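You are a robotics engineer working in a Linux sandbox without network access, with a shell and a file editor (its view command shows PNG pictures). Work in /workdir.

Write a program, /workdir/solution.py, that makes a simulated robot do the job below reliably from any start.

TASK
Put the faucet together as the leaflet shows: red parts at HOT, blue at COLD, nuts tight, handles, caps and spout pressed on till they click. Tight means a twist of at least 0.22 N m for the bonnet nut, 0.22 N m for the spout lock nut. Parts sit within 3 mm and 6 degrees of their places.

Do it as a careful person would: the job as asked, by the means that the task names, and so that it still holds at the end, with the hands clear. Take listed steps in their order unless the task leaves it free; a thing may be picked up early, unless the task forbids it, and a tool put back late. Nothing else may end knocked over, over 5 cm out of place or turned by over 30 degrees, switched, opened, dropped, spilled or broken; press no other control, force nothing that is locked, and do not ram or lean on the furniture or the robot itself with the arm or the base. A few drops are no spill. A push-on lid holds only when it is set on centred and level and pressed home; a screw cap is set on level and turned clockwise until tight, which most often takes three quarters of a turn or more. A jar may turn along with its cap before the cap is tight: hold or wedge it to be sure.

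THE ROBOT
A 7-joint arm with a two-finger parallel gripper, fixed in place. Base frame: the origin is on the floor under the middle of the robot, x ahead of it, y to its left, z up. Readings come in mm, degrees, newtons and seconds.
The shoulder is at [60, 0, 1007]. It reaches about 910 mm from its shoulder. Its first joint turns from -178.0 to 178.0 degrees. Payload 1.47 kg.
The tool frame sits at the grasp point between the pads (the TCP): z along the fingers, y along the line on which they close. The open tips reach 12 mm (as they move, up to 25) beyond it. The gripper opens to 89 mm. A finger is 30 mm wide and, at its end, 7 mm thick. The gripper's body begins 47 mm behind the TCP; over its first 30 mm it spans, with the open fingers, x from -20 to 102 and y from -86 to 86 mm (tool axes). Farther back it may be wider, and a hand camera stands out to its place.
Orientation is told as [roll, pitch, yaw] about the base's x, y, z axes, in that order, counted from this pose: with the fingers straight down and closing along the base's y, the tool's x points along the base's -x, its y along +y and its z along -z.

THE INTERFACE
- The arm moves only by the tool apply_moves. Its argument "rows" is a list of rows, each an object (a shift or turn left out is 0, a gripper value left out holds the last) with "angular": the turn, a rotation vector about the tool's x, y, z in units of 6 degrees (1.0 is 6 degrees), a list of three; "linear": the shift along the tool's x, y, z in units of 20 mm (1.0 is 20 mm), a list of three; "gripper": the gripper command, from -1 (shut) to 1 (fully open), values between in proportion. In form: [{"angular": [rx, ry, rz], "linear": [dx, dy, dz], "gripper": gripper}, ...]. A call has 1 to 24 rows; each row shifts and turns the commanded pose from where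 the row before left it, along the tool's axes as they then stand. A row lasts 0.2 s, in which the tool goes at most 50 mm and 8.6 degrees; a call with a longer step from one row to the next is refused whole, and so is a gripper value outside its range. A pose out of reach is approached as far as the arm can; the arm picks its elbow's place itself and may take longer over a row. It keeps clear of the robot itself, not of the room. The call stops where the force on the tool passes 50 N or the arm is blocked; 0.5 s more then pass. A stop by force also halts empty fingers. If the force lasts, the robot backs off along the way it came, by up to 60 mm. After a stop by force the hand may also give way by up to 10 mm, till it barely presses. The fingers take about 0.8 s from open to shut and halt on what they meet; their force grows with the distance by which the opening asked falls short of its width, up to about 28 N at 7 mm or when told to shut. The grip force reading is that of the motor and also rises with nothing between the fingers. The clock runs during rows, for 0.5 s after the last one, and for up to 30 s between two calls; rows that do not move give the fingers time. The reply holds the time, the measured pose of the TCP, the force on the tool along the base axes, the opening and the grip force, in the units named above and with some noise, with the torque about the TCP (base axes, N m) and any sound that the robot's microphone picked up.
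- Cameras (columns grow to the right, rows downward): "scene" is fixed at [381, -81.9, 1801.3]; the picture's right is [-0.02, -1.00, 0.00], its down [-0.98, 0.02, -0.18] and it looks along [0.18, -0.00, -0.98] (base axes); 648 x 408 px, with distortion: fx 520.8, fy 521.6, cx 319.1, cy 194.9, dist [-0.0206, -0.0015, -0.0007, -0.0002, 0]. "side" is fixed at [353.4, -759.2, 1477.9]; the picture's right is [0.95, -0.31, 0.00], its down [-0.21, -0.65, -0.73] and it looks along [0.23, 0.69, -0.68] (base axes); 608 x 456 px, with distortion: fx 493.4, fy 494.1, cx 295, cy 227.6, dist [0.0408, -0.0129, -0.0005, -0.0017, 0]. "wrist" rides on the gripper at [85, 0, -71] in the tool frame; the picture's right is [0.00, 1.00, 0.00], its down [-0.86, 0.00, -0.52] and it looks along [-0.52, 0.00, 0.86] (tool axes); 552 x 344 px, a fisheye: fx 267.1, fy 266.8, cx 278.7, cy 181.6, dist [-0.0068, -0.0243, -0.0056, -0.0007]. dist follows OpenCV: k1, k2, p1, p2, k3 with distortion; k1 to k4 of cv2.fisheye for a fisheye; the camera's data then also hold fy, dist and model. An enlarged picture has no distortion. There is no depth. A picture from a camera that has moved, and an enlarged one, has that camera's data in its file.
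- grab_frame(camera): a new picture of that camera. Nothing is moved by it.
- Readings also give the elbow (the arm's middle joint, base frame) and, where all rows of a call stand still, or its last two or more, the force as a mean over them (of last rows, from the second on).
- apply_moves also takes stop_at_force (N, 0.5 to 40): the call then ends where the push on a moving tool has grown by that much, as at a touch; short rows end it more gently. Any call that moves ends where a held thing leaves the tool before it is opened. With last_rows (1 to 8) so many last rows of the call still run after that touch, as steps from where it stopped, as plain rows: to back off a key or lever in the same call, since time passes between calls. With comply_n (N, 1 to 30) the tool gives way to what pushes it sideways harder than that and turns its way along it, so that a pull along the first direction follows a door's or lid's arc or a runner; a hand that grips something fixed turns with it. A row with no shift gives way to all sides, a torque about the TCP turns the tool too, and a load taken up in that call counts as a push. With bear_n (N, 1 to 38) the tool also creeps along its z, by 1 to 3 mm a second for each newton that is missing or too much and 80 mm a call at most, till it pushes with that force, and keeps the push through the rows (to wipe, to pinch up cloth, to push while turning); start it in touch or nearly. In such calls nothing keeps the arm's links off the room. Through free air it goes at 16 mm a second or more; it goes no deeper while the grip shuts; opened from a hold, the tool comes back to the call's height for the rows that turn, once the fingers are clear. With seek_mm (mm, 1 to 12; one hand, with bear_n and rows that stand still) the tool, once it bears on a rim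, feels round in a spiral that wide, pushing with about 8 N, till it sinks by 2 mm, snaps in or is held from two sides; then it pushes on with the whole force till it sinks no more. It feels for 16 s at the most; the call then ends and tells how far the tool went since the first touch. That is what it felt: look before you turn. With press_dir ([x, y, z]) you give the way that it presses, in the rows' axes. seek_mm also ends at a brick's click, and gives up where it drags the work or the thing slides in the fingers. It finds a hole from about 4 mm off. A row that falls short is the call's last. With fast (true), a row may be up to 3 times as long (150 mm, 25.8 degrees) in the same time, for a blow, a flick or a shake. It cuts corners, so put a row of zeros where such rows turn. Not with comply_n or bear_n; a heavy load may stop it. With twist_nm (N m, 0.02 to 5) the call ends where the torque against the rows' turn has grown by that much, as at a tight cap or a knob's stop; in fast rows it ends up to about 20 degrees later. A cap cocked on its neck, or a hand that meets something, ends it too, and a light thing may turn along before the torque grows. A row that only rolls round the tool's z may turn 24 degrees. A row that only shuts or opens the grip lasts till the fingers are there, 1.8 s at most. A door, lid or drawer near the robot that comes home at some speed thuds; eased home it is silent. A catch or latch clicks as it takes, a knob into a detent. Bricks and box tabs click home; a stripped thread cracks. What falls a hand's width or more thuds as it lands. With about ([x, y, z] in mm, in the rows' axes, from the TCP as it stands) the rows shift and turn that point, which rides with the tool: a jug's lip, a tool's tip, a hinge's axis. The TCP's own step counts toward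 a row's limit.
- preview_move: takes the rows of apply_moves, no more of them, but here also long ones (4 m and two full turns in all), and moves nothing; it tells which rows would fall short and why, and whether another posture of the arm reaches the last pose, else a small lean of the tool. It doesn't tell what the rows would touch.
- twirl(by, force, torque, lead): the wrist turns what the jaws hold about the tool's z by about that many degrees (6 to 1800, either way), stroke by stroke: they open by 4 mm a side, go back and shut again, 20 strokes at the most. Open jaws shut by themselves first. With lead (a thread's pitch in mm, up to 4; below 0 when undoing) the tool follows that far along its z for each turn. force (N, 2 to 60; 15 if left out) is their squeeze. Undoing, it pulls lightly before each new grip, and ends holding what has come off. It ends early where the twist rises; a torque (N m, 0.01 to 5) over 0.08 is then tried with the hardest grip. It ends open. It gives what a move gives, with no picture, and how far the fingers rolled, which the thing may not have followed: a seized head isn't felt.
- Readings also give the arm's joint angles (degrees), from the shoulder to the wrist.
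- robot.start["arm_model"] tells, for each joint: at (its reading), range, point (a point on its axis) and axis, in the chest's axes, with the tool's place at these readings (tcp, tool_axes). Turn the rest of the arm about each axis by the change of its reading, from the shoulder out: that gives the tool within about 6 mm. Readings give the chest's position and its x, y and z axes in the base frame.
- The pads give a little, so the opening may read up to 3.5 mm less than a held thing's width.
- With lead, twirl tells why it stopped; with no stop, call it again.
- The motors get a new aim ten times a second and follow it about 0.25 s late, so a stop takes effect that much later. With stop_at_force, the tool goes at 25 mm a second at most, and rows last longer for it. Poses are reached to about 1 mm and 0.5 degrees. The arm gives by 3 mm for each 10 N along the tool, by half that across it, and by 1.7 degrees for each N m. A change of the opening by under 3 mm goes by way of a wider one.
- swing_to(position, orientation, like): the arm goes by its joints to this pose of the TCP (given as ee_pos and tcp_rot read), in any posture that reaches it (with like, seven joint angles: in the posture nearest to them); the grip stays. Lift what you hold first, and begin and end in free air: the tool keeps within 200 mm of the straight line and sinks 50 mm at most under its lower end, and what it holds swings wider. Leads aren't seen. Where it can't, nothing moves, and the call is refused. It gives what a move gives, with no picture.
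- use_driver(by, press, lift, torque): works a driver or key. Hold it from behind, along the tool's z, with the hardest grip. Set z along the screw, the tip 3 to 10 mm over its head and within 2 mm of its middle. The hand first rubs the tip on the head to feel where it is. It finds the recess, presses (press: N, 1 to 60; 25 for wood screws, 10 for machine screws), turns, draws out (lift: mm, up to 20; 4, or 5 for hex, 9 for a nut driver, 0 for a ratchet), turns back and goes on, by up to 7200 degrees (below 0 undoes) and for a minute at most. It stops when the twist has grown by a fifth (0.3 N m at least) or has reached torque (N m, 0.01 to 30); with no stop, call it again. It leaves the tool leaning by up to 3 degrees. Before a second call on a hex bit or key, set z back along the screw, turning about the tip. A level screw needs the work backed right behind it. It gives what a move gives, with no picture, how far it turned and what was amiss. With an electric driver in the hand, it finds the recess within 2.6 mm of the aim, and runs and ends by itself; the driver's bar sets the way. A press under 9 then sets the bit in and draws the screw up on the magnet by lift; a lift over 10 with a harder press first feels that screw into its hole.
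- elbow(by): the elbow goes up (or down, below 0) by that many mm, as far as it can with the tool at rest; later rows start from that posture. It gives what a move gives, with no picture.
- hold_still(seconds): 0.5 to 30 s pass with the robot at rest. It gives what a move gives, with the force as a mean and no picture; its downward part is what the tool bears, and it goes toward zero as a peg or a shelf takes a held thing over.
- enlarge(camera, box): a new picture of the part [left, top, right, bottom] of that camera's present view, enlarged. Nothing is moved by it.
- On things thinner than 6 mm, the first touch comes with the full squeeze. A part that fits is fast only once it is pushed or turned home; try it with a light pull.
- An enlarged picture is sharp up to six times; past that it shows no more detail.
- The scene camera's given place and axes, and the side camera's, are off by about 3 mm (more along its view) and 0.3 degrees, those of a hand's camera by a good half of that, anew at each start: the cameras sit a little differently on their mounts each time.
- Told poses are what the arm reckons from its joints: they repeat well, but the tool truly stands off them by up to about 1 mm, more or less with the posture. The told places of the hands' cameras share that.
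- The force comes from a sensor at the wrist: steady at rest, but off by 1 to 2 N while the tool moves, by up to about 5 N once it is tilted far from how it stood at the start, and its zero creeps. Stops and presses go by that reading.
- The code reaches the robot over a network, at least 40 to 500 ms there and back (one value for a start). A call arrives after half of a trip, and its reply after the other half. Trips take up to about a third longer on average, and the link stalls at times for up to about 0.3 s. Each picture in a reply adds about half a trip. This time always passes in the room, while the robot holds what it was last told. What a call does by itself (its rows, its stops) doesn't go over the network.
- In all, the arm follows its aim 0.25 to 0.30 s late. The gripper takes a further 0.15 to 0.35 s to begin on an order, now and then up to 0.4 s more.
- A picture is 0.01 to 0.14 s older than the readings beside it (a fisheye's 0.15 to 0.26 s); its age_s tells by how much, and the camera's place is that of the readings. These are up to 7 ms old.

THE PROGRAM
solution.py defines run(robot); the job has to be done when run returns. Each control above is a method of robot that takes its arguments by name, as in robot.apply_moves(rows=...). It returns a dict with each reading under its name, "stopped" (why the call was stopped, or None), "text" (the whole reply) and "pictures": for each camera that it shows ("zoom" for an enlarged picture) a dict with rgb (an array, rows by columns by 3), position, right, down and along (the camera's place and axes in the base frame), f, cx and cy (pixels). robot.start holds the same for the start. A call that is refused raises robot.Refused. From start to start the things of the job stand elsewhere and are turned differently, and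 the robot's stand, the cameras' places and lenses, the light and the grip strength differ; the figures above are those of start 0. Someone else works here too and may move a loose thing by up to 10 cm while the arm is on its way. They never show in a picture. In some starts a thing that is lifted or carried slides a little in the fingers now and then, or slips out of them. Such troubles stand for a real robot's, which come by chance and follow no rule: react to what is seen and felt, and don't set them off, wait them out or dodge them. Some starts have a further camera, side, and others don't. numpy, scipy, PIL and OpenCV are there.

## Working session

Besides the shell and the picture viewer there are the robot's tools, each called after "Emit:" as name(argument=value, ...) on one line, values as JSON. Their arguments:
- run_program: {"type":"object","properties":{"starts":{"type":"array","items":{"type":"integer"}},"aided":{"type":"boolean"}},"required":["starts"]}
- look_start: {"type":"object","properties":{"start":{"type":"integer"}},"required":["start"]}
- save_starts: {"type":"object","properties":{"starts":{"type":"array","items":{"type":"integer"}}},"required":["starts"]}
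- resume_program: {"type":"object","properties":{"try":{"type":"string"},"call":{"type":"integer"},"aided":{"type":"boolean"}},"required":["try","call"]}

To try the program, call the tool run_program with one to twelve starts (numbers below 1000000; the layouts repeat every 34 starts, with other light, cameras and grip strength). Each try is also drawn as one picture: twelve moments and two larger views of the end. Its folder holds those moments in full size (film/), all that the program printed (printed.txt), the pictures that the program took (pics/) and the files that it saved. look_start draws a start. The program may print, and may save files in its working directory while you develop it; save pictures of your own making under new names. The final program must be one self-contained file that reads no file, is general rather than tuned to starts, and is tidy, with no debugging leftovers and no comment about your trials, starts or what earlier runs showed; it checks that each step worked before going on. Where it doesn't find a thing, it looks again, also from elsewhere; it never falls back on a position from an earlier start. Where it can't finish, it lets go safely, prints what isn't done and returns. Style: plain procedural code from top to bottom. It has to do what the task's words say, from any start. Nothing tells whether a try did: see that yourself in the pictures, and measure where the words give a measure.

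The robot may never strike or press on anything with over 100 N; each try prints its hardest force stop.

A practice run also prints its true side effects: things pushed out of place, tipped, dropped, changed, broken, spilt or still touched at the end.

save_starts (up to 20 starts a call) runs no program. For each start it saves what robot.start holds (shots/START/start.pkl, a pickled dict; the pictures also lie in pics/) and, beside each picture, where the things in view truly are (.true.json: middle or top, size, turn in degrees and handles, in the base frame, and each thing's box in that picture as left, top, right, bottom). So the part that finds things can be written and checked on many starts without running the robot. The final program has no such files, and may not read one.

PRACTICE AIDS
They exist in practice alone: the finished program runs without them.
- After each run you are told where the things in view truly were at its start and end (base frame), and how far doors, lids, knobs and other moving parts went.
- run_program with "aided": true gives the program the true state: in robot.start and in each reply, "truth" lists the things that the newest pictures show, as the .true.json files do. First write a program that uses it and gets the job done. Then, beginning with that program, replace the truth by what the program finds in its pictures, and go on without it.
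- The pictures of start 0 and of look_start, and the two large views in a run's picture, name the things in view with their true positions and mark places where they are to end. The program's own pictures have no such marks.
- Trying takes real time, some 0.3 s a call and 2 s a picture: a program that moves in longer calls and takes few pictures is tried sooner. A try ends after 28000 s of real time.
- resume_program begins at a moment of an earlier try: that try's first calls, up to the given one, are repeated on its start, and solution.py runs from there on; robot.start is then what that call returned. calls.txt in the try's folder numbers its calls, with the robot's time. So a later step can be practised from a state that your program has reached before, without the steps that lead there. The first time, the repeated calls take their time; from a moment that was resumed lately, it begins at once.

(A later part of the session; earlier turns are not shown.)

```bash
cd /workdir; cat src/c_see.py src/d_parts.py
```

```text
# ---------------------------------------------------------------- cameras

def view_of(picture, on_hand):
    """A picture with its camera in the deck's frame."""
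    eye = S.frame.T @ (picture["position"] - S.origin)
    axes = np.array([picture["right"], picture["down"], picture["along"]]) @ S.frame
    rgb = cv2.GaussianBlur(picture["rgb"].astype(np.float32), (0, 0), 0.8) * np.float32(S.balance if on_hand else 1)
    view = SimpleNamespace(
        rgb=rgb, eye=eye, axes=axes, hand=S.axes,
        focus=np.array([picture["f"], picture.get("fy", picture["f"])]), centre=np.array([picture["cx"], picture["cy"]]),
        model=picture.get("model"), dist=picture.get("dist"))
    return remounted(view, S.mount) if on_hand else view


def remounted(view, error):
    """A view of the hand's camera, shifted and turned by an error told in the tool's frame."""
    turn = Rotation.from_rotvec(view.hand @ error[3:6], degrees=True).as_matrix()
    return SimpleNamespace(**{**vars(view), "eye": view.eye + view.hand @ error[:3], "axes": view.axes @ turn.T})


def project(view, points):
    local = (points - view.eye) @ view.axes.T
    flat = local[..., :2] / np.maximum(local[..., 2:], 1e-3)
    radius = np.linalg.norm(flat, axis=-1, keepdims=True) + 1e-9
    if view.model == "fisheye":
        angle = np.arctan(radius)
        flat = flat / radius * angle * np.polyval([*view.dist[::-1], 1], angle ** 2)
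    elif view.model:
        flat = flat * np.polyval([view.dist[1], view.dist[0], 1], np.minimum(radius, 1.2) ** 2)
    return flat * view.focus + view.centre


def sample(image, pixels):
    """The image's values at these pixels, zero outside of it."""
    pixels = np.clip(pixels, -9, 9999).astype(np.float32)
    grid = pixels.reshape(-1, pixels.shape[-2], 2)
    return cv2.remap(image, grid, None, cv2.INTER_LINEAR).reshape(*pixels.shape[:-1], -1)


def in_picture(view, pixels):
    return ((pixels > 2) & (pixels < np.array(view.rgb.shape[1::-1]) - 3)).all(axis=-1)


def grab(camera):
    return view_of(S.robot.grab_frame(camera=camera)["pictures"][camera], camera == "wrist")


def zoom(points):
    """An enlarged picture of the hand's camera that shows these points."""
    pixels = project(S.lens, (np.asarray(points) - S.tcp) @ S.axes)
    low, high = pixels.min(axis=0), pixels.max(axis=0)
    size = np.array(S.lens.rgb.shape[1::-1])
    middle, half = np.clip((low + high) / 2, 30, size - 30), np.maximum((high - low) / 2 + 4, 30)
    box = np.r_[np.maximum(middle - half, 0), np.minimum(middle + half, size)]
    reply = S.robot.enlarge(camera="wrist", box=[int(side) for side in box])
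    return view_of(reply["pictures"]["zoom"], True)


def around(place, radius):
    """Points on the outline of a ball, as the hand's camera sees it."""
    return place + radius * np.vstack([S.axes @ S.lens.axes[:2].T @ [a, b] for a, b in ((1, 0), (-1, 0), (0, 1), (0, -1))])


def rays_to(eye, points):
    """Points on the first stretch of the way from each of these points to the camera."""
    return points[:, None] + np.linspace(5, 140, 46)[:, None] * unit(eye - points)[:, None]


def in_sight(eye, points, things, gap=1.5):
    """Which points are not hidden by these solids."""
    return distances(rays_to(eye, points).reshape(-1, 3), things).reshape(len(points), -1).min(axis=1) > gap


def past_fingers(eye, points):
    """Which points are not hidden by the fingers."""
    x, y, z = np.moveaxis((rays_to(eye, points) - S.tcp) @ S.axes, -1, 0)
    aside = np.abs(y) - S.opening / 2
    return ~((np.abs(x) < 17) & (aside > -0.7) & (aside < 18) & (z < tip_reach(S.opening) + 2)).any(axis=1)


def look_at(place, distance, turn=0.0, slant=0.0, screens=None):
    """Brings the hand's camera to look at a place past any screens, `slant` off the vertical from the side `turn` if it can."""
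    things, balls = solids(), hand_balls(WIDE_OPEN)
    wanted = about("z", outward(place) + turn) @ about("y", slant) @ -UP
    options = []
    for side, lean in product(range(-120, 121, 20), range(-12, 63, 6)):
        axes = hand_axes(outward(place) + side, lean)
        sight = axes @ about("y", -18) @ UP
        pose = make_pose(place - distance * sight - axes @ S.lens.eye, outward(place) + side, lean)
        hidden = screens is not None and not in_sight(place - distance * sight, place[None], screens)[0]
        options.append((np.linalg.norm(sight - wanted) + abs(side - turn) / 600 + 2 * hidden, pose))
    for _, pose in sorted(options, key=lambda option: option[0]):
        if reachable(pose) and room(pose, balls, things) > 20 and plan_route(S.pose, pose, WIDE_OPEN):
            travel(pose, WIDE_OPEN)
            return
    raise Trouble("no place to look from")


# ---------------------------------------------------------------- fitting outlines to edges

def circle(centre, radius, start=0, end=360, count=36):
    """Points of a level circle, each with its tangent."""
    angles = np.radians(start + (end - start) * (np.arange(count) + 0.5) / count)
    spokes = np.c_[np.cos(angles), np.sin(angles), 0 * angles]
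    return np.c_[centre + radius * spokes, np.cross(UP, spokes)]


def line(start, end, count=10):
    points = np.linspace(start, end, count + 2)[1:-1]
    return np.c_[points, np.tile(unit(np.subtract(end, start)), (count, 1))]


def placed(outline, origin, axes):
    return np.c_[outline[:, :3] @ axes.T + origin, outline[:, 3:] @ axes.T]


def find_edges(view, outline, reach):
    """The strongest edges within `reach` of an outline: pixels, and normals in mm a pixel (zero if none)."""
    pixels = project(view, outline[:, :3])
    along = unit(project(view, outline[:, :3] + 0.1 * outline[:, 3:]) - pixels)
    normals = along[:, ::-1] * [1, -1]
    scale = view.focus[0] / np.mean((outline[:, :3] - view.eye) @ view.axes[2])
    half = int(np.clip(2 * reach * scale, 4, 120))
    offsets = np.arange(-half, half + 1) / 2
    probes = pixels[:, None] + offsets[:, None] * normals[:, None]
    colours = np.sqrt(sample(view.rgb, probes) * 255 + 200)
    slope = np.linalg.norm(colours[:, 2:] - colours[:, :-2], axis=2)
    best = (slope * (1 - 0.5 * np.abs(offsets[1:-1]) / offsets[-1])).argmax(axis=1)
    inner = np.clip(best, 1, slope.shape[1] - 2)
    before, peak, after = (slope[np.arange(len(best)), inner + step] for step in (-1, 0, 1))
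    offset = offsets[inner + 1] + 0.25 * np.clip((before - after) / np.minimum(before - 2 * peak + after, -1e-6), -2, 2)
    good = in_picture(view, probes).all(axis=1) & (peak > 2.5) & (best == inner)
    return pixels + offset[:, None] * normals, normals / scale * good[:, None]


def fit(model, start, reaches, spread):
    """Fits a model, which gives (view, outline) pairs for its values, to the pictures' edges.

    `spread` tells how far each value may be expected to be from its start. Gives the values
    and the share of the outlines' points that lie on an edge.
    """
    start = values = np.array(start, float)
    for reach in reaches:
        edges = [find_edges(view, outline, reach) for view, outline in model(values)]

        def misses(values):
            return np.concatenate([((project(view, outline[:, :3]) - pixels) * normals).sum(axis=1)
                                   for (view, outline), (pixels, normals) in zip(model(values), edges)])

        def costs(values):
            soft = reach / 5
            miss = misses(values) / soft
            return np.r_[np.sign(miss) * np.sqrt(np.log1p(miss ** 2)), 2 * (values - start) / spread]

        values = least_squares(costs, values, max_nfev=8).x
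    pixel = np.concatenate([np.linalg.norm(normals, axis=1) for _, normals in edges])
    return values, np.mean((np.abs(misses(values)) < 0.3 + 0.9 * pixel) & (pixel > 0))


def edge_field(view, place, blur):
    """The way the edges run at each pixel, as a doubled angle that weighs 1 on clear edges."""
    scale = view.focus[0] / ((place - view.eye) @ view.axes[2])
    colours = cv2.GaussianBlur(np.sqrt(view.rgb * 255 + 200), (0, 0), max(0.5 * blur * scale, 0.3))
    dy, dx = (slope * scale * blur for slope in np.gradient(colours, axis=(0, 1)))
    strength = (dx * dx + dy * dy).sum(axis=2) + 30
    field = np.dstack([(dy * dy - dx * dx).sum(axis=2), -2 * (dx * dy).sum(axis=2)]) / strength[..., None]
    return cv2.GaussianBlur(field.astype(np.float32), (0, 0), max(0.5 * blur * scale, 0.3))


def match(view, field, outline, shifts):
    """How well an outline lies on the edges for each of these shifts of it."""
    pixels = project(view, outline[:, :3])
    x, y = unit(project(view, outline[:, :3] + 0.1 * outline[:, 3:]) - pixels).T
    found = sample(field, project(view, shifts.reshape(-1, 1, 3) + outline[:, :3]))
    return (found * np.c_[x * x - y * y, 2 * x * y]).sum(axis=2).mean(axis=1).reshape(shifts.shape[:-1])


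# ---------------------------------------------------------------- the deck

def shades(colours):
    """How red, blue and white colours are."""
    red, green, blue = np.moveaxis(colours, -1, 0)
    total = red + green + blue + 30
    return (red - 1.5 * green) / total, (blue - red) / total, colours.min(axis=-1) / (colours.max(axis=-1) + 40)


def level_grid(xs, ys, height):
    x, y = np.meshgrid(xs, ys, indexing="ij")
    return np.stack([x, y, np.full(x.shape, height)], axis=-1)


def deck_top():
    """Points on the plain white of the deck."""
    return level_grid(np.linspace(-22, 46, 5), [-134, -60, -45, 45, 60, 134], DECK).reshape(-1, 3)


def spot_deck(view, middle, span):
    """The deck's place and turn from a red and a blue label on a white top, or None."""
    grid = level_grid(middle[0] + np.arange(-span, span, 2.0), middle[1] + np.arange(-span, span, 2.0), DECK)
    red, blue, _ = shades(sample(view.rgb, project(view, grid)))
    labels = []
    for mask in (red > 0.1, blue > 0.04):
        count, blobs, stats, _ = cv2.connectedComponentsWithStats(mask.astype(np.uint8))
        labels.append([grid[blobs == k].mean(axis=0) for k in range(1, count) if 20 < stats[k, 4] < 400])
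    beside = level_grid(np.linspace(-30, 40, 5), [-175, -160, 160, 175], DECK).reshape(-1, 3)
    best, best_score = None, 0.12
    for hot, cold in product(*labels):
        misfit = abs(np.linalg.norm(hot - cold) - 203)
        if misfit < 14:
            turn = bearing(hot - cold) - 90
            origin = (hot + cold) / 2 + about("z", turn) @ [35, 0, -DECK]
            on, off = (shades(sample(view.rgb, project(view, origin + points @ about("z", turn).T)))[2]
                       for points in (deck_top(), beside))
            score = np.percentile(on, 20) - np.median(off) - misfit / 200
            if score > best_score:
                best, best_score = (origin, turn), score
    return best


def deck_outline():
    corners = [(-39.8, -15), (-30, -15), (-30, 15), (-39.8, 15)]
    lines = [line([-41.8, -80, DECK], [-41.8, 80, DECK], 24), line([54.2, -140, DECK], [54.2, 140, DECK], 30),
             circle([*ROD_HOLE, DECK], 3.65, count=12), circle([*MIDDLE, 858], 6.55, count=16)]
    for _, y in (HOT, COLD):
        lines += [line([a[0], y + a[1], DECK], [b[0], y + b[1], DECK], 6) for a, b in zip(corners, corners[1:] + corners)]
        lines += [line([-42, 141.9 * np.sign(y), DECK], [54, 141.9 * np.sign(y), DECK], 14), circle([0, y, 822], 10.4, count=20)]
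    return np.vstack(lines)


def search_deck():
    """Looks for the deck with the fixed cameras, and then with the hand's from several sides."""
    fixed = [camera for camera in ("scene", "side") if camera in S.robot.start["pictures"]]
    for direction in (None, 0, 50, -50, 100, -100):
        if direction is not None:
            swing(make_pose(S.shoulder + about("z", direction) @ [330, 0, 130], direction, 40))
        for camera in fixed + ["wrist"]:
            found = spot_deck(grab(camera), S.shoulder + [200, 0, 0], 800)
            if found:
                return found
    raise Trouble("the deck was not found")


def measure_deck():
    """Finds the deck, makes it the frame, and learns how the hand's camera sits."""
    move_frame(*search_deck())
    centre = np.array([0, 0, DECK])
    swing(make_pose(np.array([-150, 0, 1080.0]), outward(centre), 10))
    outline, views = deck_outline(), []
    for turn, slant, distance in ((0, 0, 330), (-80, 20, 270), (80, 20, 270)):
        look_at(centre + [-25, 0, 0], distance, turn, slant)
        if not views:
            found = spot_deck(grab("wrist"), centre, 220)
            if not found:
                raise Trouble("the deck was not found again from near by")
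            move_frame(*found)
        views.append(zoom(np.vstack([outline[:, :3] + shift for shift in ([9, 9, 0], [-9, -9, 0])])))

    def model(values):
        deck = placed(outline, np.r_[values[6:8], 0], about("z", values[8]))
        return [(remounted(view, values), deck) for view in views]

    field, shifts = edge_field(views[0], centre, 1.5), level_grid(*[np.arange(-14, 15, 1.5)] * 2, 0)
    scores = {turn: match(views[0], field, placed(outline, 0, about("z", turn)), shifts) for turn in np.arange(-7, 7.1, 0.7)}
    turn = max(scores, key=lambda turn: scores[turn].max())
    start = np.r_[np.zeros(6), shifts.reshape(-1, 3)[scores[turn].argmax(), :2], turn]
    values, share = fit(model, start, (5, 3, 2, 1), np.array([2, 2, 2, 0.3, 0.3, 0.3, 9, 9, 3]))
    if share < 0.5:
        raise Trouble("the deck could not be measured")
    white = np.median(sample(views[0].rgb, project(views[0], deck_top())), axis=0)
    S.mount, S.balance = values[:6], white.mean() / white
    move_frame(values[6:8], values[8])


def begin(robot):
    S.robot, S.origin, S.frame, S.mount, S.balance = robot, np.zeros(3), np.eye(3), np.zeros(6), np.ones(3)
    S.loose, S.fitted, S.stands, S.rack_holes, S.way_out, S.backdrop = [], [], [], np.zeros((0, 3)), [], []
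    S.held, S.next_lean, S.clicked, S.off_centre, S.homes = None, None, False, [0.0], {}
    note(robot.hold_still(seconds=0.5))
    S.lens = grab("wrist")
    S.lens.eye, S.lens.axes = (S.lens.eye - S.tcp) @ S.axes, S.lens.axes @ S.axes


# ---------------------------------------------------------------- the parts

def spout_curve(angles):
    """Points on the middle line of the spout's bend, from its foot; 0 is over the socket."""
    angles = np.radians(angles)
    return np.c_[45 * np.cos(angles) - 45, 0 * angles, 78.2 + 45 * np.sin(angles)]


def kind(drums, lines, rims, walls=(), limbs=(), period=None, *, grip, shade, rests, holds):
    """A kind of part; heights count from its foot.

    drums: (radius, bottom, top) of the cylinders that it is made of, and limbs: its tubes, as
    rows of balls. lines: (radius, height) of its bores and bands. rims: (radius, height, arc)
    of the circles that show best when it stands, the arc being 1 for the side near the camera,
    -1 for the far side and 0 for all round. walls: the cylinders whose sides show then.
    period: the turn after which it looks the same, if it is not round.
    grip: the width that the fingers close on, the lowest and highest that their tips may end,
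    and the middle of the grip over the tips. rests: the (tilt, roll) in which it can lie if it
    has fallen over. holds: the (width, height, distance from its axis) at which it is held then.
    """
    core = np.vstack([[0, 0, 0], [0, 0, drums[-1][2]], *[limb[:, :3] for limb in limbs]])
    radius = 28.5 if period == 90 else max(drums)[0]
    return SimpleNamespace(
        drums=drums, lines=lines, rims=rims, walls=walls, limbs=limbs, period=period, shade=shade, holds=holds,
        rests=[(0, 0), *rests], width=grip[0], low=grip[1], high=grip[2], rise=grip[3], radius=radius, length=core[:, 2].max(),
        middle=(core.min(axis=0) + core.max(axis=0)) / 2, size=np.hypot(np.hypot(*np.ptp(core, axis=0)[::2]) / 2, radius))


ARMS = [np.c_[np.outer([14, 16.5, 19, 21.5, 24], about("z", turn)[:, 0]) + 17.5 * UP, [3.3, 3.5, 4.0, 4.9, 5.4]]
        for turn in (0, 90, 180, 270)]
BEND = [np.c_[np.vstack([np.outer([66, 72], UP), spout_curve(np.linspace(0, 172, 31))]), [10.5] * 33]]
KINDS = {
    "ring": kind([(27, 0, 8)], [(14.85, 0), (14.85, 8)], [(14.85, 8, 0), (26.7, 7.8, -1), (26.75, 0.2, 1)],
                 grip=(54, 1, 4.6, 3), shade="dark", rests=[(90, 0)], holds=[(54, 4, 0)]),
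    "cartridge": kind([(9, 0, 32), (4, 32, 62)], [(9, 6), (9, 24)],
                      [(8.7, 31.8, 0), (2.8, 62, 0), (8.75, 24, 1), (8.75, 6, 1)], [(4, 36, 60)],
                      grip=(8, 36, 48, 11), shade="own", rests=[(90, 0)], holds=[(18, 22, 0), (18, 27, 0), (8, 50, 0)]),
    "bonnet nut": kind([(17.6, 0, 22)], [(15.2, 0), (5, 22)], [(5, 21.8, 0), (17.6, 20.6, 0)],
                       grip=(35, 5, 13, 7), shade="gold", rests=[(90, 0), (180, 0)], holds=[(35, 11, 0), (35, 15, 0)]),
    "lock nut": kind([(17.6, 0, 12)], [(14.55, 0), (14.55, 12)], [(14.55, 12, 0), (17.6, 12, -1)],
                     grip=(35, 2, 7.5, 4), shade="pale", rests=[(90, 0)], holds=[(35, 7, 0)]),
    "bell": kind([(26, 0, 4), (22.25, 4, 35)], [(20, 0), (5.3, 35)], [(5.3, 35, 0), (22, 34.3, 0)],
                 grip=(44.5, 14, 24, 9), shade="pale", rests=[(97, 0), (180, 0)], holds=[(44.5, 23, 0), (44.5, 28, 0), (52, 2, 0)]),
    "collar": kind([(26, 0, 4), (22.25, 4, 22)], [(20, 0), (9.3, 22)], [(9.3, 22, 0), (22, 21.4, 0)],
                   grip=(44.5, 8, 14, 6), shade="pale", rests=[(102, 0), (180, 0)], holds=[(44.5, 18, 0), (52, 2, 0)]),
    "handle": kind([(11, 0, 26)], [(4.5, 0), (5.15, 26)], [(5.15, 26, 0), (10.5, 26, 0)], [], ARMS, 90,
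                   grip=(43.2, 5, 8.5, 11), shade="pale", rests=[(55, 45), (180, 45)], holds=[(44, 17.5, 16.5), (44, 17.5, -16.5)]),
    "cap": kind([(4.5, 0, 6), (8.8, 6, 14)], [], [(8.65, 12.85, -1), (8.75, 6, 1)],
                grip=(17.6, 6.8, 9.3, 3), shade="own", rests=[(46, 0), (90, 0), (180, 0)], holds=[(17.6, 10, 0), (17.6, 7.5, 0)]),
    "rod": kind([(3, 0, 110), (7.5, 110, 122)], [], [(7.1, 121.6, -1), (2.9, 1.2, 1), (7.35, 110.2, 1)],
                [(3, 3, 50), (3, 56, 100)], grip=(15, 103, 114, 8), shade="pale", rests=[(87.6, 0)], holds=[(15, 116, 0)]),
    "spout": kind([(14, 0, 61)], [(9, 0)], [(14, 0.2, 1), (14, 59.5, 1), (11, 64, 1)], [(14, 2, 58)], BEND, 360,
                  grip=(21, 0, 0, 0), shade="pale", rests=[(92, 90), (92, -90)], holds=[(28, 52, 0)]),
}

# The rests, each with its height, of a part that has come down on another one.
PROPPED = [((24, 0), 0), ((0, 0), 11)]

# The rims and walls of what the parts are put on; heights count from the deck.
MATES = {
    "valve": ([(10.4, 24, 0), (13.6, 23.8, -1)], []),
    "post": ([(6.55, 60, 0)], [(8.5, 36, 56)]),
    "stem": ([(2.8, 62, 0)], [(4, 46, 60)]),
    "hub": ([(5.15, 74, 0), (10.5, 74, 0)], []),
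    "hole": ([(3.65, 0, 0)], []),
}

# (shade, radius, height) of circles on each kind of part; "own" is red or blue.
LOOKS = {
    "ring": [("dark", 24, 8), ("dark", 18, 8), ("lit", 3, 0)],
    "cartridge": [("own", 6.6, 32), ("metal", 1.2, 62)],
    "bonnet nut": [("gold", 11, 22), ("dark", 2.2, 22)],
    "lock nut": [("pale", 16.2, 12), ("not pale", 4, 0)],
    "bell": [("pale", 9, 35), ("pale", 16, 35), ("dark", 2.2, 35)],
    "collar": [("pale", 12.5, 22), ("not pale", 6, 22)],
    "handle": [("pale", 7.8, 26)],
    "cap": [("own", 6, 14), ("own", 1.5, 14)],
}


def make_part(name, foot, turn=0.0, colour=None):
    """An upright part. It is sure till it is missed at its place; ground is the level that it rests on."""
    return SimpleNamespace(kind=name, colour=colour, foot=np.array(foot, float), axes=about("z", turn),
                           ground=foot[2], sure=True, fallen=False, score=0.6)


def moved(part, origin, axes):
    """The part as it is told in a frame in which its present frame has this origin and these axes."""
    return SimpleNamespace(**{**vars(part), "foot": origin + axes @ part.foot, "axes": axes @ part.axes})


def middle_of(part):
    return part.foot + part.axes @ KINDS[part.kind].middle


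def limbs_of(part):
    balls = np.vstack([np.zeros((0, 4)), *[limb[::2] for limb in KINDS[part.kind].limbs]])
    return np.c_[part.foot + balls[:, :3] @ part.axes.T, balls[:, 3]]


def balls_of(part):
    """A part as balls [x, y, z, radius]."""
    points = np.vstack([circle([0, 0, height], radius - 3, count=int(radius / 3) ** 2 // 6 + 4)[:, :3]
                        for radius, bottom, top in KINDS[part.kind].drums
                        for height in np.linspace(bottom + 3, top - 3, int((top - bottom) / 14) + 2)])
    return np.vstack([np.c_[part.foot + points @ part.axes.T, [3] * len(points)], limbs_of(part)])


def top_of(part):
    """The point over a part's middle that is as high as the part."""
    return np.r_[middle_of(part)[:2], (balls_of(part) @ [0, 0, 1, 1]).max()]


def underside(part):
    """The height of a part's lowest point."""
    x, y, z = part.axes[:, 2]
    rims = [part.foot[2] + height * z - radius * np.hypot(x, y) for radius, *ends in KINDS[part.kind].drums for height in ends]
    return min([*rims, *(limbs_of(part) @ [0, 0, 1, -1])])


def resting(name, colour, place, tilt, roll, turn):
    """A part that rests with its middle over a place on the ground, its top tilted the way of `turn`."""
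    part = moved(make_part(name, np.zeros(3), roll, colour), 0, about("z", turn) @ about("y", tilt))
    part.foot, part.ground, part.fallen = place - [*middle_of(part)[:2], underside(part)], place[2], tilt > 0
    return part


def tube(points, radius, eye):
    """The two sides of a tube along these points as seen from `eye`, but for where it is seen end on."""
    across = np.cross(unit(np.gradient(points, axis=0)), unit(points - eye))
    sides = [points + sign * unit(across) * np.reshape(radius, (-1, 1)) for sign in (1, -1)]
    shown = np.linalg.norm(across, axis=1) > np.minimum(radius / 25, 0.35)
    return np.vstack([np.c_[side, unit(np.gradient(side, axis=0))][shown] for side in sides])


def socket_outline(spout, eye):
    """The front of the spout's socket as the camera sees it from over the bend."""
    eye = (eye - spout.foot) @ spout.axes
    turn = np.degrees(np.arccos(14 / max(eye[0], 14)))
    lines = [circle([0, 0, 54], 14, sign * turn, sign * 100, int((100 - turn) / 5)) for sign in (1, -1)]
    if turn > 10:
        lines.append(circle([0, 0, 0.3], 14, -turn, turn, int(turn / 3)))
        lines += [line(side, side + 54 * UP, int(turn / 8)) for side in circle([0, 0, 0], 14, -2 * turn, 2 * turn, 2)[:, :3]]
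    if eye[0] > 10:
        lines.append(circle([0, 0, 66], 11, -50, 50, 12))
    return placed(np.vstack(lines), spout.foot, spout.axes)


def full_outline(part, eye):
    """All the edges that a part shows to a camera at `eye`, whichever way it is turned."""
    spec, eye = KINDS[part.kind], (eye - part.foot) @ part.axes
    circles = spec.lines + [(radius, height) for radius, *ends in spec.drums for height in ends
                            if not any(height in other[1:] and other[0] > radius for other in spec.drums)]
    lines = [circle([0, 0, height], radius - 0.15, count=int(1.6 * radius) + 8) for radius, height in circles]
    lines += [tube(np.linspace([0, 0, bottom + 1], [0, 0, top - 1], int((top - bottom) / 4) + 2), radius, eye)
              for radius, bottom, top in spec.drums]
    outline = np.vstack(lines + [tube(limb[:, :3], limb[:, 3], eye) for limb in spec.limbs])
    x, y, z = np.moveaxis(outline[:, None, :3] + np.geomspace(1, 50, 14)[:, None] * unit(eye - outline[:, None, :3]), -1, 0)
    hidden = [(np.hypot(x, y) < radius - 0.5) & (z > bottom + 0.3) & (z < top - 0.3) for radius, bottom, top in spec.drums]
    return placed(outline[~np.any(hidden, axis=(0, 2))], part.foot, part.axes)


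def outline_of(part, eye=None):
    """The best edges that a part shows to a camera at `eye`; without one, the rims that show from any side."""
    if part.fallen:
        return full_outline(part, eye)
    rims, walls = MATES.get(part.kind) or (KINDS[part.kind].rims, KINDS[part.kind].walls)
    if eye is None:
        lines = [circle([0, 0, height], radius, count=24) for radius, height, arc in rims if arc <= 0]
        return placed(np.vstack(lines), part.foot, part.axes)
    eye, lines = (eye - part.foot) @ part.axes, []
    for radius, height, arc in rims:
        middle, half = bearing(eye) + 180 * (arc < 0), 80 if arc else 180
        lines.append(circle([0, 0, height], radius, middle - half, middle + half, 20 if arc else 36))
    lines += [tube(np.linspace([0, 0, low], [0, 0, top], 8), radius, eye) for radius, low, top in walls]
    if part.kind in KINDS:
        lines += [tube(limb[:, :3], limb[:, 3], eye) for limb in KINDS[part.kind].limbs]
    return placed(np.vstack(lines), part.foot, part.axes)
```

```bash
cd /workdir; cat src/da_find.py src/db_steps.py
```

```text
# ---------------------------------------------------------------- finding the parts

def shade_masks(view):
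    red, green, blue = np.moveaxis(view.rgb, -1, 0)
    total = red + green + blue + 30
    light = view.rgb.mean(axis=2) / np.percentile(view.rgb.mean(axis=2), 80)
    pale = (np.ptp(view.rgb, axis=2) < 0.1 * total) & (light > 0.25)
    masks = {"dark": light < 0.4, "lit": light > 0.35, "pale": pale, "not pale": ~pale,
             "gold": green - blue > 0.165 * total, "metal": pale | (green - blue > 0.12 * total),
             "red": (red - 1.5 * green > 0.18 * total) & (green - blue < 0.13 * total), "blue": blue - red > 0.1 * total}
    return {shade: mask.astype(np.float32) for shade, mask in masks.items()}


def nudged(part, shift, turn, pivot):
    """The part turned by a rotation vector about a pivot, and shifted."""
    rotation = Rotation.from_rotvec(turn, degrees=True).as_matrix()
    return moved(part, pivot + shift - rotation @ pivot, rotation)


def refine(part, pairs, spread=None, reaches=(2.5, 1.2), axes=np.eye(3), pivot=None):
    """The part, moved so that its outlines fit their views, and how well they fit.

    `spread` tells how far it may be off along and about the axes; without it, the part rests on a level.
    """
    spread = np.array(spread or (6, 6, 0, 0, 0, 15 if KINDS[part.kind].period or part.fallen else 0))
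    freedom = np.eye(6)[spread > 0]
    own = [(view, placed(outline, -part.foot @ part.axes, part.axes.T)) for view, outline in pairs]

    def fitted(values):
        shift, turn = (values @ freedom).reshape(2, 3) @ axes.T
        return nudged(part, shift, turn, part.foot if pivot is None else pivot)

    def model(values):
        there = fitted(values)
        return [(view, placed(outline, there.foot, there.axes)) for view, outline in own]

    values, share = fit(model, np.zeros(len(freedom)), reaches, freedom @ spread)
    return fitted(values), share


def fit_score(part, view, field):
    return match(view, field, outline_of(part, view.eye), np.zeros((1, 3)))[0]


def spot(view, feet, names):
    """The parts of these kinds that seem to stand at some of these places; each has a score."""
    masks, field = shade_masks(view), edge_field(view, feet.mean(axis=0), 1.2)
    found = []
    for name in names:
        for colour in ("red", "blue") if LOOKS[name][0][0] == "own" else (None,):
            places = feet
            for shade, radius, height in LOOKS[name]:
                if len(places):
                    probes = places[:, None] + circle([0, 0, height], radius, count=8)[:, :3]
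                    share = sample(masks[shade.replace("own", str(colour))], project(view, probes)).mean(axis=(1, 2))
                    places = places[share > (0.45 if name == "cartridge" else 0.7)]
            if not len(places):
                continue
            places, middle = places[:30000], places.mean(axis=0)
            scores = match(view, field, outline_of(make_part(name, middle)), places - middle)
            for _ in range(5):
                if scores.max() < 0.3:
                    break
                foot = places[scores.argmax()]
                scores[np.linalg.norm(places - foot, axis=1) < 15] = 0
                options = [make_part(name, foot, turn, colour) for turn in (range(0, 90, 5) if name == "handle" else [0])]
                part = max(options, key=lambda option: fit_score(option, view, field))
                part, share = refine(part, [(view, outline_of(part, view.eye))])
                part.score = (share + fit_score(part, view, field)) / 2
                found.append(part)
    return found


def best_rests(name, colour, places, rest, looks, count):
    """The poses of a rest that match the edges best, over these places and all turns; looks are (view, field)."""
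    spec, middle, options = KINDS[name], places.mean(axis=0), []
    turns = np.arange(0, 360, min(200 / spec.size, 9))
    for turn in turns if rest[0] % 180 else turns[turns < (spec.period or 1)]:
        part = resting(name, colour, middle, *rest, turn)
        scores = np.mean([match(view, field, full_outline(part, view.eye)[::2], places - middle) for view, field in looks], axis=0)
        options.append((scores.max(), turn, places[scores.argmax()]))
    found = []
    while options and len(found) < count:
        score, turn, place = max(options, key=lambda option: option[0])
        options = [option for option in options if abs(wrap(option[1] - turn)) > min(800 / spec.size, 25)]
        found.append(resting(name, colour, place, *rest, turn))
        found[-1].score = score
    return found


def novelty(view, places):
    """How unlike both the bare ground and the first look at the table each of these places is, from 0 to 1."""
    first, points = min(S.backdrop, key=lambda other: np.linalg.norm(other.eye - view.eye)), places + 9 * UP
    now, then = (np.log(sample(cv2.GaussianBlur(look.rgb, (0, 0), 1.5), project(look, points[:, None]))[:, 0] + 20) for look in (view, first))
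    shown = in_picture(view, project(view, points))
    bare = np.where(places[:, 2:] == DECK, now.max(axis=0) - 0.15, np.median(now[shown], axis=0))
    misses = np.array([now - then - np.median((now - then)[shown], axis=0), now - bare])
    unlike = np.hypot(4.3 * misses.std(axis=2), 0.8 * misses.mean(axis=2)).min(axis=0)
    weights, known = np.clip((unlike - 0.35) / 0.6, 0, 1) * shown, [solid for part in S.loose + S.fitted for solid in solids_of(part)]
    if known and weights.any():
        weights[weights > 0] *= in_sight(view.eye, points[weights > 0], np.float32(known), 5)
    return weights


def spot_fallen(view, places, name, colour):
    """Guesses at where a part has fallen: the patches, among these places, that show something new."""
    weights, reach, found = novelty(view, places), KINDS[name].size + 8, []
    places, weights = places[weights > 0], weights[weights > 0]
    while weights.sum() > 10 and len(found) < 3:
        seeds = places[weights > weights.max() / 2][::5]
        place = max(seeds, key=lambda seed: weights[np.linalg.norm(places - seed, axis=1) < 0.7 * reach].sum())
        for _ in range(3):
            near = (np.linalg.norm(places - place, axis=1) < reach) & (places[:, 2] == place[2])
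            place = np.r_[np.average(places[near, :2], axis=0, weights=weights[near] + 1e-6), place[2]]
        found.append(resting(name, colour, place, *KINDS[name].rests[1], 0))
        found[-1].score = weights[near].sum() / (weights[near].sum() + 20)
        weights = weights * ~near
    return found


def shade_of(view, name, colour):
    return shade_masks(view)[KINDS[name].shade.replace("own", str(colour))]


def identify(find, wanted):
    """Looks at a find from three sides; gives the one of the wanted parts that it is, as it lies, or None."""
    middle, size, looks = middle_of(find), KINDS[find.kind].size, []
    screens, options = solids([find], over=find.ground + 5), []
    for turn in (-100, 0, 100):
        look_at(middle, 185 + size, turn, 30, screens)
        view = zoom(around(middle, 1.25 * size + 18))
        looks.append((view, edge_field(view, middle, 1.2)))
    places = places_about(middle, 10 + size / 2.5, 1.2 + size / 80, find.ground)

    def showing(part):
        outlines = [(view, full_outline(part, view.eye)) for view, _ in looks]
        return [(view, outline[in_sight(view.eye, outline[:, :3], screens) | (np.arange(len(outline)) % 8 == 0)])
                for view, outline in outlines]

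    for name, colour in [item for item in wanted if item[0] == find.kind or item[0] in LOOKS]:
        for rest, raised in [(rest, 0) for rest in KINDS[name].rests] + PROPPED * (name in LOOKS):
            for part in best_rests(name, colour, places + raised * UP, rest, looks, 2 if name in LOOKS else 4):
                part.ground = find.ground
                for spread, reaches in (((4, 4, 4, 8, 8, 8), (4, 2.5)), ((3, 3, 3, 6, 6, 6), (2.5, 1.2))):
                    part, share = refine(part, showing(part), spread, reaches, pivot=middle_of(part))
                pairs = showing(part)
                lies_on = np.mean([match(view, field, outline, np.zeros((1, 3))) for (view, outline), (_, field) in zip(pairs, looks)])
                shaded = np.mean([sample(shade_of(view, name, colour), project(view, balls_of(part)[:, :3])).mean() for view, _ in looks])
                height = underside(part) - part.ground
                part.score = (share + lies_on) / 2 * (shaded > 0.08) - max(0, -(height + 2) / 12, (height - 2) / 80)
                sunk = -distances(balls_of(part)[:, :3], screens).min()
                part.score -= 0.06 * ((rest, raised) in PROPPED) + max(sunk - 3, 0) / 100
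                options.append(part)
    part = max(options, key=lambda option: option.score)
    part.fallen = part.axes[2, 2] < 0.985
    part.foot[2] += max(part.ground - underside(part), 0)
    if not part.fallen and underside(part) < part.ground + 2:
        part.foot[2], part.axes = part.ground, about("z", bearing(part.axes[:, 0]))
    return part if part.score > 0.47 else None


def places_about(middle, span, step=2.0, height=TABLE):
    return level_grid(*[np.arange(-span, span, step) + at for at in middle[:2]], height).reshape(-1, 3)


def free_places(middle, span):
    """Places about a middle at which no known thing stands: on the table, on the deck and in the rack."""
    on_deck = level_grid(np.arange(-42, 55, 2.0), np.arange(-142, 143, 2.0), DECK).reshape(-1, 3)
    feet = np.vstack([places_about(middle, span), on_deck])
    feet = feet[(feet[:, 0] > -250) & (np.abs(feet[:, 1]) < 330)]
    feet = np.vstack([feet[distances(feet + 6 * UP, solids()) > 5], S.rack_holes])
    return feet[np.abs(feet - middle)[:, :2].max(axis=1) < span]


def stand_outlines(part, eye):
    """The edges of the lift rod and of its rack, or of the spout and of its peg."""
    if part.kind == "spout":
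        lines = tube(spout_curve(np.linspace(20, 160, 24)), 10, (eye - part.foot) @ part.axes), circle([0, 0, 0], 23.9, -125, 125, 40)
    else:
        corners = np.array([(18.5, -22, 18), (-128, -22, 18), (-128, 22, 18), (18.5, 22, 18)])
        rack = [line(a, b) for a, b in zip(corners, corners[1:])] + [circle([x, 0, 18], 9.3, count=20) for x in (-50, -105)]
        lines = circle([0, 0, 122], 6.7, count=30), np.vstack(rack)
    return [placed(outline, part.foot, part.axes) for outline in lines]


def find_stands(sights):
    """Finds the lift rod in its rack and the spout on its peg."""
    found = []
    for name, height in (("rod", 744), ("spout", 748)):
        options = []
        for middle, view in sights:
            feet, part = places_about(middle, 140, 2.0, height), make_part(name, [*middle[:2], height])
            field = edge_field(view, middle, 1.5)
            scores = np.min([match(view, field, outline, feet - part.foot) for outline in stand_outlines(part, view.eye)], axis=0)
            options.append((scores.max(), feet[scores.argmax()], view))
        score, foot, view = max(options, key=lambda option: option[0])
        if score < 0.54:
            return False
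        part = make_part(name, foot)
        found.append(refine(part, [(view, np.vstack(stand_outlines(part, view.eye)))])[0])
    rod, spout = found
    x, y, _ = rod.foot
    S.stands = [block(x - 130, x + 19, y - 22.5, y + 22.5, 763), block(x - 17, x + 18, y - 17, y + 17, 791),
                column(spout.foot, 24, 748), column(spout.foot, 9, 771)]
    S.rack_holes, S.loose = rod.foot + [[-50, 0, 0], [-105, 0, 0]], found
    S.homes = {part.kind: part.foot for part in found}
    return True


def missing():
    """The kind and colour of each part that is neither fitted nor found."""
    wanted = Counter((step.kind, step.colour) for step in STEPS[len(S.fitted):])
    return sorted(wanted - Counter((part.kind, part.colour) for part in S.loose))


def at_home(part):
    """Whether a part is the lift rod in its rack or the spout on its peg."""
    return np.linalg.norm(part.foot - S.homes.get(part.kind, 0)) < 6


def still_there(part, sights):
    """Whether a part that was found before is seen as it was."""
    for middle, view in sights:
        if np.linalg.norm(part.foot - middle) < 230 and in_picture(view, project(view, part.foot)):
            seen, share = refine(part, [(view, outline_of(part, view.eye))])
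            if share > 0.65 and np.linalg.norm(seen.foot - part.foot) < 3.5:
                return True
    return False


def take_in(finds, trusted, passed_over):
    """Adds the best finds to the loose parts: as they are if they are trusted, else as a close look shows them."""
    def apart(find, other):
        least = max(KINDS[find.kind].radius + KINDS[other.kind].radius - (9 if trusted else 20), 8)
        return np.linalg.norm((middle_of(find) - middle_of(other))[:2]) > least

    for find in sorted(finds, key=lambda find: -find.score):
        others = passed_over + [part for part in S.loose if part.kind in LOOKS]
        if find.score > (0.4 if find.fallen else 0.55) and (find.kind, find.colour) in missing() \
                and len(passed_over) < 8 and all(apart(find, other) for other in others):
            part = find if trusted else identify(find, missing())
            (S.loose if part else passed_over).append(part or find)


def survey():
    """Looks the table over from above till all the parts are found, also from other sides and as fallen over."""
    rounds = (((60, 250), (-150, 215), (-150, 0), (-150, -215), (50, -250)),
              ((170, -280), (-60, -270), (-220, -110), (-40, 0), (-220, 110), (-60, 270), (170, 280)))
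    before, sights = S.loose, []
    for middles in rounds:
        for x, y in middles:
            middle = np.array([x, y, TABLE + 20])
            look_at(middle, 350)
            sights.append((middle, zoom(around(middle, 150))))
        S.backdrop = S.backdrop or [view for _, view in sights]
        if not (S.stands or find_stands(sights)):
            continue
        if before and middles is rounds[0]:
            S.loose = [part for part in before if part.sure and (at_home(part) or still_there(part, sights))]
        names, passed_over = sorted({name for name, _ in missing() if name in LOOKS}), []
        take_in([find for middle, view in sights for find in spot(view, free_places(middle, 190), names)], not before, passed_over)
        if before or middles is rounds[1]:
            finds = [find for item in missing() for middle, view in sights for find in spot_fallen(view, free_places(middle, 190), *item)]
            take_in(finds + before + [make_part(name, foot) for name, foot in S.homes.items()], False, passed_over)
        if not missing():
            return
        sights = []
    if not S.stands:
        raise Trouble("the lift rod or the spout was not found")
# ---------------------------------------------------------------- the leaflet

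def step(name, place, mate, entry, seat, colour=None, tight=None, clicks=False):
    """A part's way onto its mate; heights are those of its foot.

    entry: where it first meets its mate. seat: where it comes to rest. tight: where a nut
    ends when it is screwed home.
    """
    return SimpleNamespace(kind=name, colour=colour, place=place, mate=mate, entry=entry, seat=seat, tight=tight,
                           top=DECK + MATES[mate][0][0][1] if mate else entry, end=tight or seat, clicks=clicks,
                           title=" ".join(filter(None, (colour, name, PLACE_NAMES.get(place)))))


PLACE_NAMES = {HOT: "at HOT", COLD: "at COLD", MIDDLE: "on the middle post", ROD_HOLE: "in its hole"}
STEPS = [
    step("ring", HOT, "valve", 822, DECK),
    step("ring", MIDDLE, "post", 822, DECK),
    step("ring", COLD, "valve", 822, DECK),
    step("cartridge", HOT, "valve", 822, DECK, "red"),
    step("cartridge", COLD, "valve", 822, DECK, "blue"),
    step("bonnet nut", HOT, "stem", 842, 816.8, tight=812),
    step("bonnet nut", COLD, "stem", 842, 816.8, tight=812),
    step("lock nut", MIDDLE, "post", 822, 815, tight=806),
    step("bell", HOT, "stem", 835, 806),
    step("bell", COLD, "stem", 835, 806),
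    step("collar", MIDDLE, "post", 840, 806),
    step("handle", HOT, "stem", 860, 846, clicks=True),
    step("handle", COLD, "stem", 860, 846, clicks=True),
    step("cap", HOT, "hub", 872, 867, "red", clicks=True),
    step("cap", COLD, "hub", 872, 867, "blue", clicks=True),
    step("rod", ROD_HOLE, "hole", DECK, 752),
    step("spout", MIDDLE, "post", 858, 828, clicks=True),
]
```

```bash
cd /workdir; cat src/e_grasp.py src/g_run.py
```

```text
# ---------------------------------------------------------------- choosing a grasp

def facing(part):
    """The way that a fallen part's top points; that of its own x if it stands, or stands on its head."""
    return bearing(part.axes[:, 2 if part.fallen and part.axes[2, 2] > -0.95 else 0])


def grasp_pose(part, way):
    """The pose in which the fingers hold a part in this way; or None.

    The way tells the hand's heading from the part's own, its lean and how far off the pads'
    middle the part is. For an upright part it tells how high over its foot the finger tips
    end, and for a fallen one the hold and how deep between the fingers that lies.
    """
    spec, heading = KINDS[part.kind], facing(part) + way.turn
    axes, aside = hand_axes(heading, way.lean), np.median(S.off_centre)
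    if part.fallen:
        touch = part.foot + way.height * part.axes[:, 2] + way.offset * np.cross(axes[:, 1], part.axes[:, 2])
        return make_pose(touch - axes @ [way.side, aside, tip_reach(way.width) - way.depth], heading, way.lean)
    if part.kind == "spout":
        touch = part.foot + part.axes @ spout_curve([20 + way.lean])[0]
        return make_pose(touch - axes @ [0, aside, tip_reach(way.width) - 16], heading, way.lean)
    edge = way.side - spec.rise * np.tan(np.radians(way.lean))
    height = way.low + (16 + edge * np.sign(way.lean)) * abs(np.sin(np.radians(way.lean)))
    if height > spec.high or abs(edge) > 11:
        return None
    return make_pose(part.foot + height * UP - axes @ [edge, aside, tip_reach(way.width)], heading, way.lean)


def ways_to_hold(part, for_seat, fine):
    """The ways to hold an upright part; each has its cost."""
    spec = KINDS[part.kind]
    turns, sides = np.arange(0, 360, 7.5 if fine else 15), (0, -5, 5, -9, 9) if fine else (0, -8, 8)
    leans = range(-30, 56, 6) if fine else (0, 12, -12, 22, -22, 32, 42, 52)
    if part.kind == "handle":
        turns, sides, leans = range(45, 405, 90 if for_seat else 45), (0,), range(-24, 25 if for_seat else 49, 6)
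    if part.kind == "spout":
        turns, sides, leans = (0,), (0,), range(24, 56, 6)
    low = 1.5 if part.kind in ("handle", "cap") and not for_seat else spec.low
    for turn, lean, side in product(turns, leans, sides):
        width = 56 if part.kind == "handle" and turn % 90 == 0 else spec.width
        yield SimpleNamespace(turn=turn, lean=lean, side=side, width=width, span=width, low=low,
                              next_lean=None, askew=False, cost=abs(lean) / 4 + abs(side) / 2)


def hand_depth(lean, width):
    """How far under the TCP the hand needs room."""
    balls = hand_balls(width)
    return (1.3 * balls[:, 3] - balls[:, :3] @ hand_axes(0, lean)[2]).max() + 1


def fits_hand(held, width):
    """Whether the fingers close on a held part with nothing else of it touching the hand."""
    balls, model = hand_balls(width + 4), make_part(held.kind, [-300, 0, TABLE])
    points = (balls[:, :3] - held.foot) @ held.axes + model.foot
    return (distances(points, np.float32(solids_of(model))) - balls[:, 3]).min() > 0.3


def next_leans(part, held, way):
    """The leans, each with its cost, in which a fallen part held in this way can be set down no more tilted than it is."""
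    tilt = wrap(upright_lean(held) - way.lean)
    yield way.lean, abs(tilt) + 15 + abs(way.lean) / 3
    rests = [rest for rest, _ in KINDS[part.kind].rests if rest < abs(tilt) - 20 and part.kind in LOOKS]
    for rest, short, whole in product(rests, (0, 9, 18, 30), (tilt, tilt - 360 * np.sign(tilt))):
        lean = way.lean + whole - np.sign(whole) * (rest + short)
        if -40 <= lean <= 62 and short <= 18 + rest / 4:
            drop = max(underside(moved(held, 0, hand_axes(0, lean))) + hand_depth(lean, way.width), 0)
            if drop < 9:
                yield lean, rest + 0.7 * short + 2.5 * drop + max(abs(lean), abs(way.lean)) / 8


def pinches(part, turns, leans, sides, depths):
    """The ways in which the fingers get round a fallen part and stay over the ground, each with the part as it is held."""
    for (width, height, offset), turn, lean in product(KINDS[part.kind].holds, turns, leans):
        depth_needed = hand_depth(lean, width)
        for side, depth in product(sides, depths):
            way = SimpleNamespace(turn=turn, lean=lean, side=side, depth=depth, width=width, height=height, offset=offset,
                                  next_lean=lean, askew=False, cost=abs(side) / 3 + 40 / depth)
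            pose = grasp_pose(part, way)
            if pose[2] - depth_needed > part.ground:
                held = in_hand(part, pose)
                x, y, z, radius = balls_of(held).T
                between = (np.abs(x) < 16 + radius / 2) & (z > -8) & (np.abs(y) < 38)
                way.span = round(max(width, 2 * (np.abs(y) + radius)[between].max(initial=0)))
                if way.span < 72:
                    yield way, held


def ways_to_right(part, for_seat):
    """The ways to hold a fallen part: to stand it on its seat, or else to set it down less tilted or turned to the side."""
    period, on_head, ways = KINDS[part.kind].period, part.axes[2, 2] < -0.95, []
    turns = (0, 180) if not on_head else (45,) if period else (0,)
    sides, depths = (0, -6, 6, -11, 11), (4, 7, 11, 16, 21)
    if part.kind == "spout":
        turns, sides, depths = (180,), (0, -6), (7,)
    for way, held in pinches(part, turns, range(-39, 63, 5), sides, depths):
        if fits_hand(held, way.width) and (-40 <= upright_lean(held) <= 62 or not for_seat):
            if for_seat:
                way.next_lean, cost = None, abs(way.lean) / 8 + abs(upright_lean(held)) / 6
            else:
                way.next_lean, cost = min(next_leans(part, held, way), key=lambda option: option[1])
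            ways += [SimpleNamespace(**{**vars(way), "turn": way.turn + spin, "cost": way.cost + cost})
                     for spin in (range(0, 360, period or 20) if on_head else (0,))]
    return ways


def ways_to_shift(part):
    """The ways to hold a fallen part askew, which only do to move it to where there is more room."""
    for way, held in pinches(part, range(0, 360, 15), range(-30, 61, 10), (0, -8, 8, -13, 13), (3, 7, 14)):
        if fits_hand(held, way.span):
            way.askew, way.cost = True, way.cost + abs(way.lean) / 8 + (way.span - way.width) / 2 + abs(wrap(way.turn, 180)) / 10
            yield way


def in_hand(part, pose):
    """The part in the tool's frame, for the hand at a pose."""
    axes = hand_axes(*pose[3:])
    return moved(part, -axes.T @ pose[:3], axes.T)


def upright_lean(held):
    """The lean in which the hand has a held part upright."""
    return np.degrees(np.arctan2(held.axes[0, 2], -held.axes[2, 2]))


def holding_pose(held, foot, heading):
    """The pose that stands a held part upright with its foot at a place."""
    return make_pose(foot - hand_axes(heading, upright_lean(held)) @ held.foot, heading, upright_lean(held))


def is_roomy(pose):
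    """Whether a pose low over the table keeps the wrist well away from the robot."""
    return np.hypot(*(pose[:3] - 247 * hand_axes(*pose[3:])[:, 2] - S.shoulder)[:2]) > 290


def lane_is_free(pose, lane, balls, things, gap):
    """Whether the hand keeps a gap on its way from a pose along a lane, whose end must be well clear."""
    return reachable(pose) and reachable(shifted(pose, lane)) and all(
        room(shifted(pose, share * lane), balls, things) > gap + 8 * (share == 1) for share in (0, 1, 0.15, 0.3, 0.5, 0.75))


def grasps(part, for_seat):
    """The ways to take a part that have room, the better ones first; each has its lane and its opening."""
    things = solids([part], over=part.ground + 1)
    rise = 60 if part.fallen else {"spout": 48, "rod": 68}.get(part.kind, max(68 - KINDS[part.kind].low, 40))
    roomy, tight, tightest = (14, 5, 0), (8, 1.5, 0), (6, 0.8, 4)
    if not part.fallen:
        rounds = [(ways_to_hold(part, for_seat, margins is tightest), margins) for margins in (roomy, tight, tightest)]
    else:
        ways = ways_to_right(part, for_seat)
        rounds = [(ways, tight), (ways, tightest)] + ([] if for_seat else [(ways_to_shift(part), tightest)])
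    for ways, (slack, gap, trim) in rounds:
        options = [(way, grasp_pose(part, way)) for way in ways]
        options = [(way, pose) for way, pose in options if pose is not None and reachable(pose) and (is_roomy(pose) or not part.fallen)]
        options.sort(key=lambda option: option[0].cost + abs(option[1][3] - outward(option[1])) / 100 + abs(option[1][3] - S.pose[3]) / 300)
        hands = {span: hand_balls(span + slack, trim) for span in {way.span for way, _ in options}}
        for way, pose in options:
            balls, along = hands[way.span], hand_axes(*pose[3:])[:, 2]
            if room(pose, balls, things) < gap:
                continue
            lanes = [(rise * UP, balls)]
            if way.lean and part.kind in LOOKS:
                lanes.append((along * rise / along[2], np.vstack([balls, balls_of(in_hand(part, pose))])))
            for lane, bulk in lanes:
                if lane_is_free(pose, lane, bulk, things, gap):
                    yield SimpleNamespace(**vars(way), pose=pose, lane=lane, opening=way.span + slack)
                    break


def seat_heading(held, width, foot, rise, liked):
    """The heading, near the liked one from outward, in which the hand can lower a held part onto a place; or None."""
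    period, things = KINDS[held.kind].period, solids(over=foot[2] + 1)
    headings = outward(foot) + liked + np.arange(0, 360, 15)
    if period:
        headings = np.arange(0, 360, period) - bearing(hand_axes(0, upright_lean(held)) @ held.axes[:, 0])
    poses = sorted((holding_pose(held, foot, heading) for heading in headings),
                   key=lambda pose: abs(pose[3] - outward(pose) - liked))
    for gap, trim in ((2.5, 0), (0.5, 4)):
        balls = hand_balls(width + 8 - trim, trim)
        for pose in poses:
            if lane_is_free(pose, rise * UP, balls, things, gap):
                return pose[3]
    return None


def seat_of(step):
    """Where the foot of a step's part comes to rest, and how far over that it is clear of its mate."""
    return np.r_[step.place, step.seat], step.top + 14 - step.seat


def choose_grasp(part, step=None):
    """A grasp that the hand can get to, and that will also do for a step's seat if one is given; or None."""
    if step and part.fallen and part.kind in LOOKS:
        return None
    will_seat, blocked = {}, 0
    for grasp in grasps(part, for_seat=step is not None):
        if step:
            key = grasp.lean, grasp.side, part.fallen and grasp.turn
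            if key not in will_seat:
                will_seat[key] = seat_heading(in_hand(part, grasp.pose), grasp.width, *seat_of(step), 0) is not None
            if not will_seat[key]:
                continue
        if plan_route(S.pose, shifted(grasp.pose, grasp.lane), grasp.opening):
            return grasp
        blocked += 1
        if blocked > 8:
            break
    return None
# ---------------------------------------------------------------- the job

def persist(title, action, recover, tries):
    """Does an action, recovering and trying again where it goes wrong; True if it worked."""
    for tried in range(tries):
        try:
            if tried:
                recover()
            action()
            return True
        except (Trouble, S.robot.Refused) as trouble:
            print(f"{title}: {trouble}")
    return False


def leave():
    """Lets go of what the hand holds, on something that bears it, and takes the hand clear."""
    if S.held or S.way_out:
        back_off()
    if S.held and S.held.kind in S.homes:
        x, y, z = S.homes[S.held.kind]
        if persist("putting it back", lambda: put_on(step(S.held.kind, (x, y), None, 771 if z > 746 else 791, z)), back_off, 1):
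            let_go(45)
    if S.held:
        set_down()
    right_posture()
    travel(home(), WIDE_OPEN)


def run(robot):
    begin(robot)
    if persist("finding the deck", measure_deck, lambda: None, 3) and persist("finding the parts", survey, back_off, 2):
        for step in STEPS:
            S.secured = False
            if not persist(step.title, lambda: install(step), lambda: (back_off(), take_stock(step)), 6):
                break
        persist("taking the hand clear", leave, back_off, 3)
    left = [step.title for step in STEPS[len(S.fitted):]]
    print("Not done: " + "; ".join(left) if left else "The faucet is put together.")
```

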